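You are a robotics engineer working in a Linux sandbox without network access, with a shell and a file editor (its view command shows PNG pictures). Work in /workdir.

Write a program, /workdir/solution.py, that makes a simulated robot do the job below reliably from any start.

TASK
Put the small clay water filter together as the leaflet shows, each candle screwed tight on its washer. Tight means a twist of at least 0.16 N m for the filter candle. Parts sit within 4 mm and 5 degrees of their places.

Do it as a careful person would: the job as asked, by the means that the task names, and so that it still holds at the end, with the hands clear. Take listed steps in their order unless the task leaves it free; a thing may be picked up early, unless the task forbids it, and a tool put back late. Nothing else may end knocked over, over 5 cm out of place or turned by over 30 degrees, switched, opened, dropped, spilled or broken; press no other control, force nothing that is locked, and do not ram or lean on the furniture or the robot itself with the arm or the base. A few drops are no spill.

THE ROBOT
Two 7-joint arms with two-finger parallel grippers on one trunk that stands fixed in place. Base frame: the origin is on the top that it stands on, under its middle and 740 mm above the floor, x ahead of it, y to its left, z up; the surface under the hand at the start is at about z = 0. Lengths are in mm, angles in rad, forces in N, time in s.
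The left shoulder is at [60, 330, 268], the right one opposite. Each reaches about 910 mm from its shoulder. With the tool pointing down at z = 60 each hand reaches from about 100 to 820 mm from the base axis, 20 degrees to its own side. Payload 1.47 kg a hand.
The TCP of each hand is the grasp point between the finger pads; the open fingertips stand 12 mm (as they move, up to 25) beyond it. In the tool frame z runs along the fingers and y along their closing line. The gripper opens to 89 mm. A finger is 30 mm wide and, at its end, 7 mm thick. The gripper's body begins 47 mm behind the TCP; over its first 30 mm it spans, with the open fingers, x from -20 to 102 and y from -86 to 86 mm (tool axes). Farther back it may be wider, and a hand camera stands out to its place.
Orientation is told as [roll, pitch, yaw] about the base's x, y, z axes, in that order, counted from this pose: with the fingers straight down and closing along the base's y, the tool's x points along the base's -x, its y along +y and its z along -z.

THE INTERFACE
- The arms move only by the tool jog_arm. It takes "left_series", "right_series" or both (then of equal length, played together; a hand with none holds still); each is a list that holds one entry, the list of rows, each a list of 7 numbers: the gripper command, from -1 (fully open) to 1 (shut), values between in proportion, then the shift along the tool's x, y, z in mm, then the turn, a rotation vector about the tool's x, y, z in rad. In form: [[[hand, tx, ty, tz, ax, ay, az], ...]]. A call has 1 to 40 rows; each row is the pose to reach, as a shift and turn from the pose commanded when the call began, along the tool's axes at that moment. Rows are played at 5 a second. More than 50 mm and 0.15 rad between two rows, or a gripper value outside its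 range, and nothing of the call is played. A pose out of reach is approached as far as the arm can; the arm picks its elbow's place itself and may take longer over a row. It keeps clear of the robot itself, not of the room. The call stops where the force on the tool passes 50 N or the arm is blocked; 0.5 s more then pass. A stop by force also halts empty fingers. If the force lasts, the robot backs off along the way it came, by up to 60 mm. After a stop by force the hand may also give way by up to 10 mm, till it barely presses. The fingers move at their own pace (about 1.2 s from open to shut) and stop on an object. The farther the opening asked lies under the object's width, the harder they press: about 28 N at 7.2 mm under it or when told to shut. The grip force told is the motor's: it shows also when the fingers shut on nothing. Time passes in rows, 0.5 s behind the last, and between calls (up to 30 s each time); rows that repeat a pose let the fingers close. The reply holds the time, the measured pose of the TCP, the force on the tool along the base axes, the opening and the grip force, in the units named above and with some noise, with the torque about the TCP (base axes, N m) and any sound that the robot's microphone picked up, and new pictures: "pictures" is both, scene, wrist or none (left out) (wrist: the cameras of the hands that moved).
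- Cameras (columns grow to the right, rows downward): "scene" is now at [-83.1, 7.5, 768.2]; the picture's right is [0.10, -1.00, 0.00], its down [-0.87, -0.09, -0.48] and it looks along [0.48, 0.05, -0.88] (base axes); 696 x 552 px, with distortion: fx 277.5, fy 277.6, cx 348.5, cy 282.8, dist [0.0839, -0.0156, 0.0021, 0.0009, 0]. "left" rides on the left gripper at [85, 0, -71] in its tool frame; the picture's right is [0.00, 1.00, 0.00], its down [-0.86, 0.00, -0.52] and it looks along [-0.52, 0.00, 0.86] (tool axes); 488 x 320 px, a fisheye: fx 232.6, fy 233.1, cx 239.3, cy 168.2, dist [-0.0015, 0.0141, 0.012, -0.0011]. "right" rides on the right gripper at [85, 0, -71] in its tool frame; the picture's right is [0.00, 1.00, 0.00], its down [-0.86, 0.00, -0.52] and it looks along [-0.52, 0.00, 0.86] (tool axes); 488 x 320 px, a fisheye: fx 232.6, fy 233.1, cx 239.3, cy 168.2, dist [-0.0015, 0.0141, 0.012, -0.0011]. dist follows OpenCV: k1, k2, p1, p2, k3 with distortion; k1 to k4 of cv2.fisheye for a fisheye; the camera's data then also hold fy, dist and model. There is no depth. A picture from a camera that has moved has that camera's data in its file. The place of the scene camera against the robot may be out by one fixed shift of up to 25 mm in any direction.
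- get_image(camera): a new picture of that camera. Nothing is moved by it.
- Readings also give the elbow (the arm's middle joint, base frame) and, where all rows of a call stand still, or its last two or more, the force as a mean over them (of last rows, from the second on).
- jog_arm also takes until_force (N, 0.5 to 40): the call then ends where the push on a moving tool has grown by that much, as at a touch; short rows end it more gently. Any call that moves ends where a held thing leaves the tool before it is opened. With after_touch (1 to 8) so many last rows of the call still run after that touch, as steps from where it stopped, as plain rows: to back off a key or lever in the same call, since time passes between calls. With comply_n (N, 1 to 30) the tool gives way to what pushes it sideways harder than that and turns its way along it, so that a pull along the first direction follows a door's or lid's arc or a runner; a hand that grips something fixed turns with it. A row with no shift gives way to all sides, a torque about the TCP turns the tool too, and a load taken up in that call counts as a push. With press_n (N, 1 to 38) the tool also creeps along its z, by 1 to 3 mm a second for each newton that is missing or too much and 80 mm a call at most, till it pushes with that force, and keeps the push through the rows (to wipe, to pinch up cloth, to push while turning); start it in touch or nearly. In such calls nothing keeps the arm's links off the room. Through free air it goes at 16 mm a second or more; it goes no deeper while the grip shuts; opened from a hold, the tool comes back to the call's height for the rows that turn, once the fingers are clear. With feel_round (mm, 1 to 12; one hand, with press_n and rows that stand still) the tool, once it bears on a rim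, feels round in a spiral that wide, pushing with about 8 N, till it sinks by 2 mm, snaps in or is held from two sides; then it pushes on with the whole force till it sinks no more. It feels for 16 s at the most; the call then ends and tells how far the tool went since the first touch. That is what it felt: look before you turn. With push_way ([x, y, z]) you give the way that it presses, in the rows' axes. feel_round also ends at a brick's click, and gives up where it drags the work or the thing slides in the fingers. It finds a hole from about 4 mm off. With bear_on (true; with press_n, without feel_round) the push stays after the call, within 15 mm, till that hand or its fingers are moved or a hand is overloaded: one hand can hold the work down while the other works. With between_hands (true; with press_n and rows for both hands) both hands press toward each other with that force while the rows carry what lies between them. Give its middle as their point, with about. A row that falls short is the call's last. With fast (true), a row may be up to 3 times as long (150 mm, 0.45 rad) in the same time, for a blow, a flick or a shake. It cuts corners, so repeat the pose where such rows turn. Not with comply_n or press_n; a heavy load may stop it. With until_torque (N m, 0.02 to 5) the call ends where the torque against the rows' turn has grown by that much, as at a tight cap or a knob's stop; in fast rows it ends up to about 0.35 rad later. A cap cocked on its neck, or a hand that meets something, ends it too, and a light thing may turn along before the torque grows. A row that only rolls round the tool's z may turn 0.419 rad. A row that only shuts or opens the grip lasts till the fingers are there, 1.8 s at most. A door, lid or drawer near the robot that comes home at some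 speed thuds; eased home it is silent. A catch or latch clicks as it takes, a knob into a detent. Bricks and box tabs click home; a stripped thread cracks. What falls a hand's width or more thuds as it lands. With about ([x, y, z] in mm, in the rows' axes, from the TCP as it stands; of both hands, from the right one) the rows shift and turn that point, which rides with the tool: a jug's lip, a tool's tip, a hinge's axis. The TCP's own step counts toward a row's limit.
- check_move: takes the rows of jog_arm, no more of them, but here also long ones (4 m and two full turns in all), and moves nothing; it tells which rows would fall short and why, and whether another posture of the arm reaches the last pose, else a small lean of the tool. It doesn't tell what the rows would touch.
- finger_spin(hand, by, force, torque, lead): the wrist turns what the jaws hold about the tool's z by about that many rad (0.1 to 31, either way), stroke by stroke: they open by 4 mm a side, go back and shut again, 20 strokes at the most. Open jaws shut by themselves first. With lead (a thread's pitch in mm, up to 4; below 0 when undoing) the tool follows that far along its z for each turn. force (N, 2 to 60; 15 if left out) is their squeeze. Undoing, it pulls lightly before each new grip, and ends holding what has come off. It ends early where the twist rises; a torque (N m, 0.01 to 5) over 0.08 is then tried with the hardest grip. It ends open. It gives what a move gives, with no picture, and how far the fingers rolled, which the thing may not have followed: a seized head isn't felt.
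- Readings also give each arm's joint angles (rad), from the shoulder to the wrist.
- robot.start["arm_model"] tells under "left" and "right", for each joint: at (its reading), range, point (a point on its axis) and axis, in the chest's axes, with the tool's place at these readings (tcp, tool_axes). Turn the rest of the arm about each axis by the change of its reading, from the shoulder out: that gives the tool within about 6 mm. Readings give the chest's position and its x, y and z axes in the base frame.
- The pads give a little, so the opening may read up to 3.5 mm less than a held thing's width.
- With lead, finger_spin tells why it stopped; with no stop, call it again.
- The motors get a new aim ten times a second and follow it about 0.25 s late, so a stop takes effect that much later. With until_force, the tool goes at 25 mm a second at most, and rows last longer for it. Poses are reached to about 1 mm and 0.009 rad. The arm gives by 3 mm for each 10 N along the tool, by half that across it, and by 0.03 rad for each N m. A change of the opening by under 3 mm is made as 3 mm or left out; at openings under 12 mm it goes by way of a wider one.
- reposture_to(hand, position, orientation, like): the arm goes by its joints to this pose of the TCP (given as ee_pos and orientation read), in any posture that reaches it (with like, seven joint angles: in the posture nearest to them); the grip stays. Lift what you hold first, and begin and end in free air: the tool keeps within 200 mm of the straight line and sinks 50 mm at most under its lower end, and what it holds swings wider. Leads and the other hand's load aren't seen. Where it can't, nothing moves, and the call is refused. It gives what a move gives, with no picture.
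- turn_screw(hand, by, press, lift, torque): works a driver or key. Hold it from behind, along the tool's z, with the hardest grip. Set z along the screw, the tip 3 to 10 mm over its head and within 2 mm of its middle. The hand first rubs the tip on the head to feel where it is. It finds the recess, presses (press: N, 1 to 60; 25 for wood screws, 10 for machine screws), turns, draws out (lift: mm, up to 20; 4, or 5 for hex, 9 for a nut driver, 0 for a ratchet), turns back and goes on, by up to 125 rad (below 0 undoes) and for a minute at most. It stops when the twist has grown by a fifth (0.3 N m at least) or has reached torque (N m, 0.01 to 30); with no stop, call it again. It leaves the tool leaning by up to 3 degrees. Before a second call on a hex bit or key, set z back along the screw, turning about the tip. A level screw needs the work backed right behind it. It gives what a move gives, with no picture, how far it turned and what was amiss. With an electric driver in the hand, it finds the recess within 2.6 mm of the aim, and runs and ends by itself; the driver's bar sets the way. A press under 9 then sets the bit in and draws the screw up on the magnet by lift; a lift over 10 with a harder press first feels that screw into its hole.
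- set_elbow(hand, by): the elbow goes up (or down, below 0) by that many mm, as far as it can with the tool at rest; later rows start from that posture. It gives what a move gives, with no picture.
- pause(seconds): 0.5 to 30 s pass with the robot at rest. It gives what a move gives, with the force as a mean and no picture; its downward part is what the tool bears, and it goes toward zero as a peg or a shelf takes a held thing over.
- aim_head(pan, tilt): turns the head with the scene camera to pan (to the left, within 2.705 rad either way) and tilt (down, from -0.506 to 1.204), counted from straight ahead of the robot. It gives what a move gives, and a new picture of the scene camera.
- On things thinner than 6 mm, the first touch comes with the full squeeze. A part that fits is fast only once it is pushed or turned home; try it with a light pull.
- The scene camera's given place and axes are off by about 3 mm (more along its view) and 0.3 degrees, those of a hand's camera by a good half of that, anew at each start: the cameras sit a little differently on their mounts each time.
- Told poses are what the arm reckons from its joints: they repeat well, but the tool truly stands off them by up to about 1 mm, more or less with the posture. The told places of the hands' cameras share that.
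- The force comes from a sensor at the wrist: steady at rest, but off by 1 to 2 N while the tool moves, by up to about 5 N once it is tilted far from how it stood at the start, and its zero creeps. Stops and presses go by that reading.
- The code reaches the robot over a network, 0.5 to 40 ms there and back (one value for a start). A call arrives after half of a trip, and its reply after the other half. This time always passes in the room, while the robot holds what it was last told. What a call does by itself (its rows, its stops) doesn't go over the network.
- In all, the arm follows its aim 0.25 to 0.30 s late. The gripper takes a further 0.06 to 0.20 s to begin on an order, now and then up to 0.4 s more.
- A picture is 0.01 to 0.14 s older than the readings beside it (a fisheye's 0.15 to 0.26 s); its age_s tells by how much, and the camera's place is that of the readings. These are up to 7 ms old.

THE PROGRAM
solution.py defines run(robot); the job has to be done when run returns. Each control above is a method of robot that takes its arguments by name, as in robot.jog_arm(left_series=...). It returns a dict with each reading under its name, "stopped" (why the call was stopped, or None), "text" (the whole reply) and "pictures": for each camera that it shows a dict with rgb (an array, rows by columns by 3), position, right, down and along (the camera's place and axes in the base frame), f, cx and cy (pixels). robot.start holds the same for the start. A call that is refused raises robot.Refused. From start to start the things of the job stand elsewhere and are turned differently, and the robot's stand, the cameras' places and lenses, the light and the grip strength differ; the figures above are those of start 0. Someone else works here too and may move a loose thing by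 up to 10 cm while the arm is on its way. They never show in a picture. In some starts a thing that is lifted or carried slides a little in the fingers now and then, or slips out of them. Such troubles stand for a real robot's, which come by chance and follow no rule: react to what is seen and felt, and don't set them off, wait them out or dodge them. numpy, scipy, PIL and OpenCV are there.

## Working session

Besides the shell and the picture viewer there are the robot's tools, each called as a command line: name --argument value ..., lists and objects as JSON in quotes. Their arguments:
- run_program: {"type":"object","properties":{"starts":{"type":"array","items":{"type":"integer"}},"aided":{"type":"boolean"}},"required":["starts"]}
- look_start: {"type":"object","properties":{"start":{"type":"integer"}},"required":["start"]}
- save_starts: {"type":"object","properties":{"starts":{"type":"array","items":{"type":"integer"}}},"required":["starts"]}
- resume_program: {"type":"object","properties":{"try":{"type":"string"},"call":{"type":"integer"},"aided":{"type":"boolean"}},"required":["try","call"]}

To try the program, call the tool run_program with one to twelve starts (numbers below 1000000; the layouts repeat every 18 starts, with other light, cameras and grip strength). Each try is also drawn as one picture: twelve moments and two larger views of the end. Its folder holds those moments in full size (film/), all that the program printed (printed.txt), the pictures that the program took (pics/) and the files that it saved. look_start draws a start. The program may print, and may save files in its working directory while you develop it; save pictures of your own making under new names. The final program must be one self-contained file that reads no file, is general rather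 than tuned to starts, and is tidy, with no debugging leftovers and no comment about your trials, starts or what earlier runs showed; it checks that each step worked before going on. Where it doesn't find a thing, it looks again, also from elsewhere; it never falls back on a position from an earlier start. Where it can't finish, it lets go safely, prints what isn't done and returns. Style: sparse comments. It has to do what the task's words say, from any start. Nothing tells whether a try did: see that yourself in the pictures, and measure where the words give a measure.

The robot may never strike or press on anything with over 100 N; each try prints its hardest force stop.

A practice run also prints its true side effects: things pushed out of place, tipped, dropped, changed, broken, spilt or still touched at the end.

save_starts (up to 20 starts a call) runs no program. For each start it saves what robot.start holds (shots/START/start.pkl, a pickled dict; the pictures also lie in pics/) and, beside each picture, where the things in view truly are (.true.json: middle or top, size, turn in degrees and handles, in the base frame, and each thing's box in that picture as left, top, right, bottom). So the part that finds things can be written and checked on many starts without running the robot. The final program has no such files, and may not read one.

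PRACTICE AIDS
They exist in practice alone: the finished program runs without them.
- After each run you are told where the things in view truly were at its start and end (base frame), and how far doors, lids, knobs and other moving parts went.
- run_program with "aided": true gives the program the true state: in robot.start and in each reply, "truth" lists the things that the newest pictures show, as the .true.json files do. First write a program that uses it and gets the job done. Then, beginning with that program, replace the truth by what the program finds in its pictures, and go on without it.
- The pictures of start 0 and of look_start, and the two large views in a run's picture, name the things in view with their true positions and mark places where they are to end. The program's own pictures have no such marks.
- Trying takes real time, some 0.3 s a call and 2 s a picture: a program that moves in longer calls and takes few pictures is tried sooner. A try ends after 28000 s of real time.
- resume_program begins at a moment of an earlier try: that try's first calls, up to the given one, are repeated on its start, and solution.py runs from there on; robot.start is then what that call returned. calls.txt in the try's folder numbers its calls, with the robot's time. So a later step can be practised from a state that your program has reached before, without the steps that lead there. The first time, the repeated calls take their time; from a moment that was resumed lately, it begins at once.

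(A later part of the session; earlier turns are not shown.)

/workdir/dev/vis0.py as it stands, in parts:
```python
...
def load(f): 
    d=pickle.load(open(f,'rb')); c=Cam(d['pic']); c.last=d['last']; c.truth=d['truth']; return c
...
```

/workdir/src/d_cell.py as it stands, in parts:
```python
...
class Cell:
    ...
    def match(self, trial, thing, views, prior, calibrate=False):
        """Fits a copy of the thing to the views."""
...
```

```bash
cd /workdir && cat src/b_vision.py
```

```text
# ---------------------------------------------------------------- vision

def ramp(x, low, high):
    return np.clip((x - low) / (high - low), 0, 1)


def sample(image, uv):
    points = np.ascontiguousarray(uv, np.float32).reshape(-1, 2)
    points = np.vstack([points, np.zeros((-len(points) % 1024 or 1024, 2), np.float32)]).reshape(-1, 1024, 2)
    values = cv2.remap(image, points, None, cv2.INTER_LINEAR, borderValue=0)
    return values.ravel()[:uv.size // 2].reshape(uv.shape[:-1])


def camera_pose(picture):
    axes = np.array([picture["right"], picture["down"], picture["along"]], float).T
    return np.array(picture["position"], float), Rotation.from_matrix(axes).as_matrix()


class View:
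    """A picture with its camera, its colour classes and the parts of it that the hand hides."""

    def __init__(self, picture, arm=None):
        self.arm, self.pose = arm, arm.pose if arm else camera_pose(picture)
        self.focal = np.array([picture["f"], picture.get("fy", picture["f"])])
        self.centre = np.array([picture["cx"], picture["cy"]])
        self.lens, self.fisheye = np.array(picture["dist"], float), picture.get("model") == "fisheye"
        self.rgb = rgb = self.balanced(np.asarray(picture["rgb"], np.float32))
        r, g, b = cv2.split(rgb)
        least, most = rgb.min(2), rgb.max(2)
        bright = np.clip(np.percentile(least, 97), 170, 250)
        red, grey = ramp((r - g) / (r + 15), 0.25, 0.42), ramp(least / (most + 1), 0.65, 0.8)
        self.member = {
            "clay": red, "red": red, "blue": ramp((b - g) / (b + 25), 0.2, 0.3),
            "board": ramp((g - r) / (g + 15), 0.1, 0.18) * ramp((b - g) / (b + 25), 0.3, 0.22),
            "white": ramp(cv2.blur(least, (3, 3)) / bright, 0.6, 0.8) * grey,
            "black": ramp(most / bright, 0.4, 0.27) * (1 - red)}
        self.shaded = {**self.member, "white": 0.6 * self.member["white"] + 0.4 * grey * ramp(least / bright, 0.1, 0.25)}
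        r, g, b = cv2.split(22 * np.sqrt(rgb + 4))
        self.contrast = {"clay": r - g, "red": r - 2 * g + b, "blue": b - 1.2 * g + 0.2 * r,
                         "white": 1.4 * least - 0.4 * most, "black": -most}
        self.open = np.zeros(r.shape, np.float32)
        self.open[2:-2, 2:-2] = 1
        if arm:
            self.hide_hand()

    @staticmethod
    def balanced(rgb):
        grey = rgb[(rgb.min(2) > 0.72 * rgb.max(2)) & (rgb.min(2) > 60) & (rgb.max(2) < 240)]
        if len(grey) < 2000:
            return rgb
        return rgb / np.median(grey / grey.mean(1, keepdims=True), 0)

    def hide_hand(self):
        rows, columns = np.indices(self.open.shape)
        self.open[np.hypot(columns - self.centre[0], rows - self.centre[1]) > 245] = 0
        eye = self.camera()[0]
        for centre, radius in zip(*placed(finger_spheres(self.arm.width), *self.pose)):
            ring = centre + (radius + 1.5) * heading(fan(10)) @ swing(UP, unit(centre - eye)).T
            cv2.fillConvexPoly(self.open, self.project(ring).round().astype(np.int32), 0)
        self.open[-15:] = 0

    def camera(self, mount=None):
        """Place and axes, corrected by the error of the mount (a shift and a turn in the tool frame)."""
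        if not self.arm:
            return self.pose
        mount, (p, R) = self.arm.mount if mount is None else mount, self.pose
        return p + R @ (self.arm.eye + mount[:3]), R @ turn(mount[3:]) @ self.arm.eye_axes

    def project(self, points, mount=None):
        eye, axes = self.camera(mount)
        local = (points - eye) @ axes
        k = self.lens
        if self.fisheye:
            off = np.hypot(local[..., 0], local[..., 1]) + 1e-9
            angle = np.arctan2(off, local[..., 2])
            bent = angle * np.polyval([*k[::-1], 1], np.minimum(angle, 1.3) ** 2)
            return local[..., :2] * (bent / off)[..., None] * self.focal + self.centre
        x, y = np.moveaxis(np.clip(local[..., :2] / np.maximum(local[..., 2:], 1), -1.6, 1.6), -1, 0)
        r2 = x * x + y * y
        gain = 1 + r2 * (k[0] + r2 * (k[1] + r2 * k[4]))
        return np.stack([x * gain + 2 * k[2] * x * y + k[3] * (r2 + 2 * x * x),
                         y * gain + k[2] * (r2 + 2 * y * y) + 2 * k[3] * x * y], -1) * self.focal + self.centre


def evidence(views, colour, points):
    """How much of the colour the views show at the points, and how many views see them."""
    total = count = 0
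    for view in views:
        uv = view.project(points)
        seen = sample(view.open, uv)
        if colour not in ("clay", "red"):
            seen = seen * (1 - 0.8 * sample(view.member["clay"], uv))
        total, count = total + seen * sample(view.member[colour], uv), count + seen
    return total / (count + 0.05), count


def in_sight(eye, points, occluders):
    ways, far = unit(eye - points), norm(eye - points, axis=-1)
    run, free = np.full(far.shape, 2.0), np.ones(far.shape, bool)
    for _ in range(22 if occluders else 0):
        gap = np.min([o.gap(points + ways * np.minimum(run, far)[..., None]) for o in occluders], 0)
        free &= gap > 0
        run += np.maximum(gap, 2.5)
    return free


def outline(thing, eye):
    """Points where the thing's sections end as seen from the eye: (colour, points, outward ways), in its own frame."""
    eye = (eye - thing.p) @ thing.R
    out, parts = heading(fan(int(20 + 1.2 * thing.radius))), []
    for colour, rows in thing.sections:
        corners = np.vstack([rows[:, [2, 0]], rows[::-1][:, [1, 0]]])
        sides = np.roll(corners, -1, 0) - corners
        normals = unit(sides[:, ::-1] * [1, -1])
        points, ways = [], []
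        for (r, h), side, normal, before in zip(corners, sides, normals, np.roll(normals, 1, 0)):
            if r == 0:
                continue
            ring = out * r + UP * h
            a, b = (out * n[0] + UP * n[1] for n in (before, normal))
            face_a, face_b = (np.sum(n * (eye - ring), 1) for n in (a, b))
            edge = face_a * face_b < 0
            if before[0] * normal[1] > before[1] * normal[0]:
                points.append(ring[edge])
                ways.append(unit(a * np.abs(face_b)[:, None] + b * np.abs(face_a)[:, None])[edge])
            grazing = (r * normal[0] + (h - eye[2]) * normal[1]) / (np.hypot(*eye[:2]) * normal[0] + 1e-9)
            if normal[0] > 0.1 and abs(grazing) < 1:
                k = np.arange(2, norm(side), 4)[:, None] / norm(side)
                for radial in heading(bearing(eye) + np.array([-1, 1]) * np.arccos(grazing)):
                    points.append(radial * (r + k * side[0]) + UP * (h + k * side[1]))
                    ways.append(np.tile(radial * normal[0] + UP * normal[1], (len(k), 1)))
        parts.append((colour, np.vstack(points), np.vstack(ways)))
    return parts


def edges(thing, view, reach, occluders):
    """The thing's outline points that should show in the view, with the colour edge nearest to each."""
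    eye, found = view.camera()[0], []
    reach = max(reach, np.ceil(330 / norm(eye - thing.middle)))
    steps = np.arange(-reach, reach + 0.1, 0.5)
    for colour, local, ways in outline(thing, eye):
        points, ways = local @ thing.R.T + thing.p, ways @ thing.R.T
        uv = view.project(points)
        normals = unit(view.project(points + 0.3 * ways) - uv)

        def along(image, shift):
            return sample(image, uv[:, None] + normals[:, None] * (steps + shift)[:, None])

        inside, outside = along(view.shaded[colour], -2), along(view.shaded[colour], 2.5)
        drop = along(view.contrast[colour], -1) - along(view.contrast[colour], 1)
        fit = drop * ramp(inside - outside, 0.0, 0.4) * (1 - 0.4 * (steps / reach) ** 2)
        rows, best = np.arange(len(uv)), np.clip(fit.argmax(1), 1, len(steps) - 2)
        window = np.abs(steps - steps[best, None]) <= 1.01
        weight = np.maximum(drop - 0.5 * drop[rows, best, None], 0) * window + 1e-6 * window
        offset = (weight * steps).sum(1) / weight.sum(1)
        keep = (along(view.open, 0)[:, len(steps) // 2] > 0.99) & (along(view.open, 0)[rows, best] > 0.99)
        beside = points + ways * 1.5
        keep &= (outside.min(1) < 0.7) & in_sight(eye, beside, [thing] + occluders)
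        keep &= in_sight(2 * beside - eye, beside, [thing.part(colour)])
        found.append(np.column_stack([local, uv + normals * offset[:, None], normals, ramp(fit[rows, best], 12, 40)])[keep])
    return np.vstack(found)


def descend(residuals, x, weights, scale):
    """Gauss-Newton; the first residuals have the weights and are outliers well beyond the scale."""
    for _ in range(5):
        r = residuals(x)
        w = np.ones(len(r))
        w[:len(weights)] = weights / (1 + (r[:len(weights)] / scale) ** 2)
        J = np.stack([residuals(x + e) - r for e in np.eye(len(x)) * 1e-3], 1) * 1e3
        J = np.vstack([J * w[:, None], 0.03 * np.eye(len(x))])
        x = x - np.linalg.lstsq(J, np.r_[r * w, np.zeros(len(x))], rcond=None)[0]
    return x


def fit(thing, views, prior, occluders=(), reaches=(9, 5, 3, 2), marks=(), calibrate=False, within=np.inf):
    """Moves the thing onto its edges in the views and returns the share of its outline that then lies on one.

    prior(thing) gives residuals for what is known of its pose; marks are (view, point of the thing, pixel).
    With calibrate, the mount error of the views' camera is fitted too. Only edges within that radius count."""
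    sight_lines = np.vstack([np.linspace(thing.middle, view.camera()[0], 16) for view in views])
    occluders = [o for o in occluders if o is not thing and o.gap(sight_lines).min() < thing.radius + thing.height / 2 + 20]
    arm, scale = views[0].arm, np.array([1, 1, 1, 100, 100, 100])
    for reach in reaches:
        matches = [m[norm(m[:, :2], axis=1) < within] for m in (edges(thing, view, reach, occluders) for view in views)]
        strength = np.concatenate([m[:, 7] for m in matches])
        if strength.sum() < 8:
            return 0.0
        weights = np.concatenate([m[:, 7] * np.sqrt(40 / (20 + len(m))) for m in matches])
        middle, axes = thing.middle, thing.R

        def residuals(x):
            thing.R = axes @ turn(x[3:6] / 100)
            thing.p = middle + x[:3] - thing.axis * thing.height / 2
            mount = x[7:] / scale if calibrate else None
            rows = [np.sum((v.project(m[:, :3] @ thing.R.T + thing.p, mount) - m[:, 3:5]) * m[:, 5:7], 1) + x[6]
                    for v, m in zip(views, matches)]
            rows += [3 * (v.project(thing.p + thing.R @ point, mount) - uv) for v, point, uv in marks]
            rows += [prior(thing), [x[5] * (0.01 if marks else 1000), x[6] / 0.15]]
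            return np.concatenate(rows + ([x[7:] / [2, 2, 2, 0.3, 0.3, 0.3]] if calibrate else []))

        x = descend(residuals, np.r_[np.zeros(7), arm.mount * scale if calibrate else []], weights, 0.3 + 0.35 * reach)
        misses = residuals(x)[:len(weights)]
        if calibrate:
            arm.mount = x[7:] / scale
    slack = [np.full(len(m), max(0.65 * reaches[-1], 220 / norm(v.camera()[0] - thing.middle))) for v, m in zip(views, matches)]
    hits = (np.abs(misses) < np.concatenate(slack)) & (strength > 0.3)
    by_view = np.split(hits, np.cumsum([len(m) for m in matches])[:-1])
    return float(min([hits.sum() / (len(hits) + 6)] + [part.mean() + 0.25 for part in by_view if len(part) > 20]))


def near(expected, across, height, tilt):
    """A prior: the thing has about the expected place, height and slope (mm, mm, degrees)."""
    middle, axis = expected.middle, expected.axis.copy()
    slope = np.radians([tilt, tilt, 500] if abs(axis[2]) > 0.7 else [500, 500, tilt])
    return lambda thing: np.r_[(thing.middle - middle) / [across, across, height], (thing.axis - axis) / slope]


def visible(view, points, occluders):
    return (sample(view.open, view.project(points)) > 0.99) & in_sight(view.camera()[0], points, occluders)


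def stud_spots(plate, view, studs, occluders):
    """A map of small dark spots in the plane of the studs' tops, 4 cells to the mm; None where no stud shows."""
    if not visible(view, plate.studs[studs] + UP, occluders).any():
        return None
    line = np.arange(-240, 241) / 4
    cells = np.stack([*np.meshgrid(line, line), np.full((len(line), len(line)), STUD_TOP)], -1)
    uv = view.project(cells @ plate.R.T + plate.p)
    dark = np.where(sample(view.open, uv) > 0.99, sample(view.contrast["black"], uv), -255).astype(np.float32)
    core = cv2.GaussianBlur(dark, None, 4)
    halo = np.zeros((41, 41), np.uint8)
    cv2.circle(halo, (20, 20), 19, 1)
    return core - cv2.dilate(core, halo)


def fit_plate(plate, views, prior, occluders=(), studs=(0, 1, 2), calibrate=False):
    """Fits the plate, and its turn by the dark bores of the given studs; returns the quality and the studs seen."""
    studs, occluders = list(studs), [o for o in occluders if o is not plate]
    quality = fit(plate, views, prior, occluders, calibrate=calibrate)
    maps = [(view, stud_spots(plate, view, studs, occluders)) for view in views if studs and quality > 0.4]
    maps = [(view, spots) for view, spots in maps if spots is not None]
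    if not maps:
        return quality, []
    turns = np.radians(np.arange(-60, 60))
    cells = 240 + 4 * STUD_CIRCLE * heading(turns[:, None] + fan(3)[studs])[..., :2]
    found = sum(np.maximum(sample(cv2.dilate(spots, np.ones((9, 9))), cells), 0).sum(1) for _, spots in maps).argmax()
    marks, seen = [], set()
    for (view, spots), (stud, cell) in itertools.product(maps, zip(studs, cells[found].round().astype(int))):
        patch = spots[cell[1] - 16:cell[1] + 17, cell[0] - 16:cell[0] + 17]
        if patch.max() > 15:
            moments = cv2.moments(np.maximum(patch - 0.5 * patch.max(), 0))
            spot = (cell - 256 + np.array([moments["m10"], moments["m01"]]) / moments["m00"]) / 4
            marks.append((view, STUDS[stud], view.project(plate.p + plate.R @ [*spot, STUD_TOP])))
            seen.add(stud)
    if marks:
        plate.R = plate.R @ turn(UP * turns[found])
        quality = fit(plate, views, prior, occluders, (3, 2), marks, calibrate)
    return quality, sorted(seen)


# Circles that should (or, with a negative weight, should not) show a colour: (colour, height, radius, weight).
PATTERNS = {
    "lower pot": [("clay", 142, 74, 0.7), ("clay", 80, 82, 0.3), ("clay", 142, 105, -0.6)],
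    "upper pot": [("clay", 115, 77, 0.7), ("clay", 60, 82, 0.3), ("clay", 115, 105, -0.6)],
    "lid": [("clay", 12, 74, 0.5), ("clay", 20, 35, 0.5), ("clay", 12, 98, -0.6)],
    "plate": [("white", 28, 77, 0.5), ("white", 12, 25, 0.5), ("white", 28, 97, -0.6)],
    "ring": [("black", 4, 74, 1.0), ("black", 4, 58, -0.4), ("black", 4, 90, -0.4)],
    "washer": [("red", 3, 12.7, 1.0), ("red", 3, 26, -0.8), ("red", 3, 1, -0.3)],
    "candle": [("blue", 7, 14, 0.4), ("white", 30, 14, 0.2), ("white", 55, 14, 0.2), ("white", 78, 14, 0.2),
               ("white", 55, 36, -0.2)],
}


def grid(centre, radius, step):
    line = np.arange(-radius, radius + 1, step)
    cells = np.stack([*np.meshgrid(line, line), np.zeros((len(line), len(line)))], -1).reshape(-1, 3)
    return cells[norm(cells, axis=1) <= radius] + flat(centre)


def peaks(points, scores, apart, count):
    scores, best = np.array(scores), []
    while len(best) < count and len(scores) and scores.max() > 0.35:
        best.append(scores.argmax())
        scores[norm(points - points[best[-1]], axis=1) < apart] = 0
    return best


def guesses(kind, views, area, levels):
    """Likely poses of such a thing resting at one of the levels, best first; area(step) gives the places to try."""
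    model, pattern = Thing(kind, np.zeros(3)), PATTERNS[kind]
    around = heading(fan(16 if model.radius > 30 else 8))
    cells = area({"ring": 3, "washer": 3, "candle": 5}.get(kind, 7))
    stances = [(0.0, [np.eye(3)], pattern[0][0], np.array([pattern[0][2], 0, pattern[0][1]]))]
    if kind == "candle":
        stances = [(0.0, [np.eye(3)], "white", UP * 78), (model.height, [FINGERS_DOWN], "blue", UP * 7),
                   (model.radius, [swing(UP, way) for way in heading(fan(24))], "blue", UP * 7)]
    things, scores = [], []
    for level, (rise, turns, telltale, anchor) in itertools.product(levels, stances):
        spots = cells + UP * (level + rise + (turns[0] @ anchor)[2])
        spots = spots[evidence(views, telltale, spots)[0] > 0.45]
        for R in turns if len(spots) else []:
            p = spots - R @ anchor
            score = sum(weight * evidence(views, colour, p[:, None] + (around * r + UP * h) @ R.T)[0].mean(1)
                        for colour, h, r, weight in pattern)
            for i in peaks(p, score, 0.8 * model.radius, 12):
                things.append(Thing(kind, p[i], R))
                scores.append(score[i])
    return [(scores[i], things[i]) for i in peaks(np.array([t.middle for t in things]), scores, 0.5 * model.radius, 80)]


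def overlap(thing, other, depth=9.0):
    if isinstance(other, Thing):
        alike = other.kind == thing.kind or min(thing.radius, other.radius) > 30
        if alike and norm(thing.middle - other.middle) < min(60, 1.2 * thing.radius) or thing.gap(other.skin()).min() < -depth:
            return True
    return other.gap(np.vstack([thing.skin(), thing.middle])).min() < -depth


def likeness(thing, views, occluders):
    """The share of the thing's surface in sight that has its colour, for the colour that fares worst."""
    shares = []
    for colour in {colour for colour, _ in thing.sections}:
        right = count = 0
        for view in views:
            eye, (points, normals) = view.camera()[0], thing.part(colour).faces()
            seen = (np.sum(unit(eye - points) * normals, 1) > 0.3) & visible(view, points + normals, occluders + [thing])
            lit = seen * np.clip(0.3 + 1.5 * normals[:, 2], 0.2, 1)
            right, count = right + lit @ ramp(sample(view.shaded[colour], view.project(points)), 0, 0.8), count + lit.sum()
        shares.append((right + 1.5) / (count + 2))
    return min(shares)


def detect(kind, count, views, area, levels, known, vacant=()):
    """Up to so many such things that fit the views and aren't among the known; at vacant places they must fit well."""
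    found, doubtful, tries = [], [], 0
    for score, thing in guesses(kind, views, area, levels):
        if len(found) == count or tries == 4 * count + 3:
            break
        others = [o for o in known + found if o.gap(thing.middle) < 260]
        if any(overlap(thing, o, 15) for o in others):
            continue
        close = sorted(views, key=lambda v: norm(v.camera()[0] - thing.middle))
        close = [v for v in close if visible(v, thing.skin(), others).mean() > 0.35][:3]
        if not close:
            continue
        tries += 1
        quality = fit(thing, close, near(thing, 30, 3, 4 if kind == "candle" else 2), others, (12, 7, 4, 3))
        quality *= ramp(likeness(thing, close, others), 0.2, 0.6) * ramp(score, -0.2, 0.65)
        if quality > 0.45 and not any(overlap(thing, o) for o in others):
            found += [thing] * bool(quality > 0.72)
            doubtful += [(quality, thing)] * all(norm(thing.middle - spot) > 30 for spot in vacant)
    for _, thing in sorted(doubtful, key=lambda pair: -pair[0]):
        if len(found) < count and not any(overlap(thing, o) for o in found):
            found.append(thing)
    return found


def find_tap(pot, views, bearings=fan(180)):
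    """The way that the lower pot's tap points, from its blue handle; None if it doesn't show."""
    ways = heading(bearings)
    spots = pot.p + np.array([ways * r + UP * TAP_HEIGHT for r in (120, 130, 140, 148)])
    shown = evidence(views, "blue", spots)[0].mean(0)
    best = (shown + np.roll(shown, 1) + np.roll(shown, -1)).argmax()
    close = degrees_between(ways, ways[best]) < 9
    return unit(shown[close] @ ways[close]) if shown[best] > 0.6 else None


def find_board(views):
    line = np.arange(-900, 1100, 4.0)
    cells = np.stack([*np.meshgrid(line, line), np.full((len(line), len(line)), BOARD_TOP)], -1)
    blue = (evidence(views, "board", cells)[0] > 0.55).astype(np.uint8)
    blue = cv2.morphologyEx(blue, cv2.MORPH_OPEN, np.ones((3, 3), np.uint8))
    count, labels, stats, _ = cv2.connectedComponentsWithStats(cv2.dilate(blue, np.ones((9, 9), np.uint8)))
    if count < 2:
        return None
    points = cells[(labels == 1 + stats[1:, cv2.CC_STAT_AREA].argmax()) & (blue > 0)][:, :2]
    centre, size, angle = cv2.minAreaRect(points.astype(np.float32))
    if max(size) < 500:
        return None
    return Board([*centre, 0], np.radians(angle + (0 if size[0] > size[1] else 90)))


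def find_leaflet(views, board):
    """The leaflet beside the board, from its bright face and the step in brightness round it."""
    slope = np.array([Leaflet.FRONT, 0, -Leaflet.HEIGHT])

    def on_face(poses, spots):
        across, lower = np.transpose(spots)
        yaw = poses[:, 2:]
        return (flat(poses)[:, None] + heading(yaw + np.pi / 2) * across[:, None] * Leaflet.HALF_WIDTH
                + heading(yaw) * lower[:, None] * slope[0] + UP * (Leaflet.HEIGHT + lower[:, None] * slope[2]))

    def border(inset):
        k, side = np.linspace(0.1, 0.9, 6), 1 - inset / Leaflet.HALF_WIDTH
        ends = inset / norm(slope), 1 - inset / norm(slope)
        return [(2 * x - 1, end) for x in k for end in ends] + [(s * side, x) for x in k for s in (-1, 1)]

    def step(poses, width):
        total = 0
        for view in views:
            inner, outer = (view.project(on_face(poses, border(d))) for d in (width, -width))
            seen = sample(view.open, inner) * sample(view.open, outer)
            white = view.member["white"]
            total = total + (seen * (sample(white, inner) - sample(white, outer))).sum(1)
        return total

    poses = np.array([[*board.point(u, side * v)[:2], bearing(-side * board.axes[1]) + yaw] for side in (-1, 1)
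                      for u in range(-600, 601, 20) for v in range(260, 520, 15) for yaw in (-0.3, -0.15, 0, 0.15, 0.3)])
    face, count = evidence(views, "white", on_face(poses, list(itertools.product((-0.85, 0, 0.85), (0.4, 0.95)))))
    poses = poses[(face.mean(1) > 0.5) & (count.mean(1) > 1)]
    if not len(poses):
        return None
    for width in (16, 10, 6, 4):
        best = poses[step(poses, width).argmax()]
        poses = best + np.array(list(itertools.product(range(-3, 4), repeat=3))) * [1, 1, 1 / 200] * width / 3
    return Leaflet(best, best[2]) if step(best[None], 6)[0] > 8 else None
```

```bash
cd /workdir && ls shots/14 shots/14/pics && cat tmp/grip.py && cat lg.sh sh.sh && ls runs | tail -30 && grep -n '####\| ! ' runs/046_start320/log.txt | head -20
```

```text
shots/14:
pics
start.pkl

shots/14/pics:
000_left.json
000_left.png
000_left.true.json
000_right.json
000_right.png
000_right.true.json
000_scene.json
000_scene.png
000_scene.true.json
import glob,re,numpy as np,collections
pat=re.compile(r'^\s*(\d+)\s+\. (\w+) ([lr]) t(\d+) \[([^\]]*)\] w ([\d.]+) g ([\d.]+)')
D=collections.defaultdict(list)
for f in sorted(glob.glob('/workdir/runs/04*/log.txt')):
    kind=None; cur=None; last=None
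    for l in open(f):
        m=re.search(r'> pick (.) <(\w+)',l)
        if m: kind=m.group(2); cur=None
        m=pat.match(l)
        if m:
            last=(float(m.group(6)),float(m.group(7)),m.group(3))
            if cur is not None and last[2]==cur[0][2]: cur.append(last)
        if '> ease_out' in l: cur=[last]
        if cur and ('> align' in l or '> hand_over' in l):
            a=np.array([c[:2] for c in cur]); D[kind].append((a[0,0],(a[:,0]-a[0,0]).min(),(a[:,0]-a[0,0]).max(),a[:,1].min(),f.split('/')[3])); cur=None
        if '> recover' in l: cur=None
for k,v in D.items():
    a=np.array([x[:4] for x in v]); print(k,len(a),'w0',np.percentile(a[:,0],[0,50,100]),'dmin',np.sort(a[:,1])[:4].round(1),'dmax',np.sort(a[:,2])[-4:].round(1),'gmin',np.sort(a[:,3])[:6], np.median(a[:,3]))
#!/bin/bash
# lg.sh RUN FROM TO [all]: log lines between call numbers; without "all" plain moves are left out
awk -v a=${2:-0} -v b=${3:-9999} -v all=$4 '$1 ~ /^[0-9]+$/ && $1+0>=a && $1+0<=b && (all!="" || $2!="." || /STOP/)' /workdir/runs/$1*/log.txt | grep -v "find_missing\|> observe\|> align\|> hover\|> let_go" | sed -E "s/STOP stopped in row ([0-9]+).*(force on the tool changed|torque).*/STOP \1/; s/\{'until_//; s/ +/ /g; s/\[ /[/g; s/ \]/]/g" | cut -c1-${W:-150}
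#!/bin/bash
# sh.sh RUN FROM TO : all lines, compact
awk -v a=$2 -v b=$3 '$1 ~ /^[0-9]+$/ && $1+0>=a && $1+0<=b' /workdir/runs/$1*/log.txt | grep -v find_missing | sed -E "s/STOP stopped in row ([0-9]+).*(force on the tool changed|torque).*/STOP \1/; s/\{'until_//; s/ +/ /g; s/\[ /[/g; s/ \]/]/g" | cut -c1-${W:-160}
044_start222
044_start223
044_start224
044_start226
044_start229
044_start230
045_start300
045_start301
045_start302
045_start303
045_start304
045_start305
045_start306
045_start307
045_start308
045_start309
045_start310
045_start311
046_start304
046_start308
046_start312
046_start313
046_start314
046_start315
046_start316
046_start317
046_start320
046_start322
046_start323
046_start326
1:   0 #### step 0 call 0 cpu 1
40:  56 #### step 1 call 56 cpu 19
69:  75 #### step 2 call 75 cpu 24
105: 105 #### step 3 call 105 cpu 28
138: 132 #### step 4 call 132 cpu 31
174: 162 #### step 5 call 162 cpu 34
207: 189 #### step 6 call 189 cpu 38
288: 268 #### step 7 call 268 cpu 44
405: 375 #### step 8 call 375 cpu 53
422: 387  ! pick Failed the candle slipped out of the hand
423: 387 ! mount_candle Failed the candle slipped out of the hand
427: 387   ! approach Blocked the left hand has no free way in
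428: 387   ! approach Blocked the left hand has no free way in
429: 387  ! pick Blocked the left hand can't get at the candle
438: 397   ! observe Lost the candle isn't where it was
439: 397  ! look_again Lost the candle isn't where it was
440: 397 ! mount_candle Lost the candle isn't where it was
485: 483   ! approach Blocked the left hand has no free way in
486: 483   ! approach Blocked the left hand has no free way in
487: 483  ! pick Blocked the left hand can't get at the candle
```

```bash
cd /workdir && ./sh.sh 046_start320 375 390; python - <<'E'
import json
for x in json.load(open('/workdir/shots/14/pics/000_scene.true.json')) if True else []:
    print(x if isinstance(x,str) else {k:x[k] for k in x if k!='box'})
E
python - <<'E'
import glob,re,numpy as np,collections
pat=re.compile(r'^\s*(\d+)\s+\. (\w+) ([lr]) t(\d+) \[([^\]]*)\] w ([\d.]+) g ([\d.]+)')
for f in sorted(glob.glob('/workdir/runs/0[34]*/log.txt')):
    last=None
    for l in open(f):
        m=pat.match(l)
        if m: last=(m.group(6),m.group(7))
        if ('slipped' in l or 'missed' in l) and '> recover' in l: print(f.split('/')[3],l.split('recover')[1].strip()[:30],last)
E
```

```text
 375 . jog l t641 [460.3 212.5 296.6] w 56.0 g 0.1 F [0.1 -0.5 -0.1] Mz -0.01 q7 -1.42 
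 375 #### step 8 call 375 cpu 53
 375 > mount_candle 2
 375 > pick L <candle [642.5 742.3 22.5] tilt 90.0>
 375 = approach [654.3 743.5 34.7] z[2.2 2.3 -9.5] x[9.4 2.2 2.7] cost 4.9 q[-0.2 0.8 -0.5 1.5 0.4 0.7 -0.6]
 376 . jog l t645 [460.3 212.5 296.4] w 56.0 g 0.1 F [0. -0.5 0.1] Mz -0.01 q7 -1.42 
 376 > observe L <candle [642.5 742.3 22.5] tilt 90.0>
 377 . rep l t648 [577.1 395.3 408.9] w 56.0 g 0.0 F [-0.4 -0.8 0.8] Mz 0.02 q7 0.06 
 378 . rep l t650 [646.4 624.5 230.2] w 56.0 g 0.0 F [-0.1 -1. 1.1] Mz -0.02 q7 1.51 
 380 = measure True q0.90 [v57] <candle [641.3 742.1 22.5] tilt 90.0> err[0.3 0.1 0.5] tt90 ty-74.0
 380 = approach [653.1 743.3 34.7] z[2.2 2.3 -9.5] x[-9.4 -2.2 -2.7] cost 4.4 q[-0.2 0.8 -0.5 1.5 0.4 0.7 2.6]
 381 . rep l t657 [636.1 725.9 105.5] w 56.0 g 0.0 F [-0.4 -0.9 0.6] Mz 0.0 q7 2.57 LEAF 20 q[-2. 7.7 -5.1 15. 4.3 6.6 25.7] 
 383 = measure True q0.86 [v57,v58] <candle [641.6 742.8 23.1] tilt 90.1> err[0.6 0.8 1.1] tt90 ty-74.0
 384 . jog l t660 [643.6 733.7 77.3] w 56.0 g 0.1 F [-0.3 -0.8 0.9] Mz 0.01 q7 2.56 LEAF 14 q[-2.3 8.5 -4.8 14.4 4.6 6.3 25.6] 
 385 . jog l t662 [654.3 743.4 37.1] w 56.0 g 0.1 F [-0.3 -0.8 0.7] Mz 0.02 q7 2.55 LEAF 5 q[-2.7 9.7 -4.5 13.5 4.8 6. 25.5] force': 4} 
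 386 . jog l t664 [654.1 744.5 37.3] w 44.5 g 27.1 F [-0.4 -1. 1.5] Mz 0.01 q7 2.55 LEAF 5 q[-2.7 9.7 -4.5 13.5 4.8 6. 25.5] 
 386 > ease_out
 387 . jog l t666 [653.7 743.6 150.] w 24.5 g 0.9 F [-0.2 -0.9 1.] Mz 0.01 q7 2.59 LEAF 16 q[-2.3 8.1 -5.4 13.1 4.1 8.1 25.9] STOP stopped in row 6 (left hand):
 387 ! pick Failed the candle slipped out of the hand
 387 ! mount_candle Failed the candle slipped out of the hand
 387 > recover the candle slipped out of the hand 1
 387 > mount_candle 2
 387 > pick L <candle [641.2 741.8 45.2] tilt 0.0>
 387 ! approach Blocked the left hand has no free way in
 387 ! approach Blocked the left hand has no free way in
 387 ! pick Blocked the left hand can't get at the candle
 387 > look_again <candle [641.2 741.8 45.2] tilt 0.0>
 387 > observe L <candle [641.2 741.8 45.2] tilt 0.0>
 388 . rep l t668 [597.6 656.6 533.5] w 0.0 g 23.1 F [-0.4 -1.2 1.] Mz 0.06 q7 2.04 thud, thud
 389 . rep l t669 [641.2 622.7 249.5] w 0.0 g 22.7 F [-0.3 -0.6 0.9] Mz -0.03 q7 1.48 
time_s
things
030_start3 the grasp missed the lid 1 ('56.0', '0.0')
030_start3 the grasp missed the lid 2 ('56.0', '0.1')
030_start3 the grasp missed the lid 3 ('56.0', '0.0')
030_start3 the grasp missed the lid 4 ('56.0', '0.0')
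030_start3 the grasp missed the lid 5 ('56.0', '0.0')
034_start2 the candle slipped out of the  ('0.0', '16.0')
035_start2 the candle slipped out of the  ('0.0', '15.9')
036_start17 the washer slipped out of the  ('36.8', '1.2')
036_start17 the washer slipped out of the  ('30.4', '0.0')
036_start5 the grasp missed the candle 1 ('56.7', '0.1')
038_start15 the ring slipped out of the ha ('4.0', '0.1')
040_start30 the plate slipped out of the h ('0.0', '20.9')
040_start43 the candle slipped out of the  ('11.5', '2.4')
040_start47 the grasp missed the candle 1 ('57.6', '0.0')
041_start116 the grasp missed the candle 1 ('57.2', '0.1')
041_start116 the lid slipped out of the han ('0.0', '19.0')
041_start122 the plate slipped out of the h ('0.0', '22.9')
041_start122 the candle slipped out of the  ('32.0', '1.3')
041_start124 the grasp missed the candle 1 ('56.9', '0.0')
041_start125 the candle slipped out of the  ('12.6', '1.1')
042_start112 the plate slipped out of the h ('0.0', '21.0')
042_start116 the washer slipped out of the  ('30.7', '0.0')
042_start116 the ring slipped out of the ha ('2.9', '0.1')
042_start122 the candle slipped out of the  ('13.1', '1.4')
043_start112 the grasp missed the washer 1 ('47.7', '0.0')
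043_start112 the grasp missed the washer 2 ('47.7', '0.0')
043_start118 the candle slipped out of the  ('0.0', '14.8')
043_start122 the candle slipped out of the  ('13.6', '1.5')
043_start122 the candle slipped out of the  ('27.1', '1.4')
046_start304 the candle slipped out of the  ('12.8', '1.6')
046_start308 the candle slipped out of the  ('9.9', '1.1')
046_start313 the washer slipped out of the  ('30.8', '0.2')
046_start313 the grasp missed the washer 3 ('48.4', '0.1')
046_start313 the washer slipped out of the  ('31.2', '0.2')
046_start313 the grasp missed the washer 6 ('47.6', '0.0')
046_start313 the grasp missed the washer 7 ('47.6', '0.1')
046_start313 the grasp missed the washer 8 ('47.6', '0.0')
046_start313 the grasp missed the washer 9 ('47.6', '0.0')
046_start314 the ring slipped out of the ha ('5.2', '6.0')
046_start320 the candle slipped out of the  ('24.5', '0.9')
```

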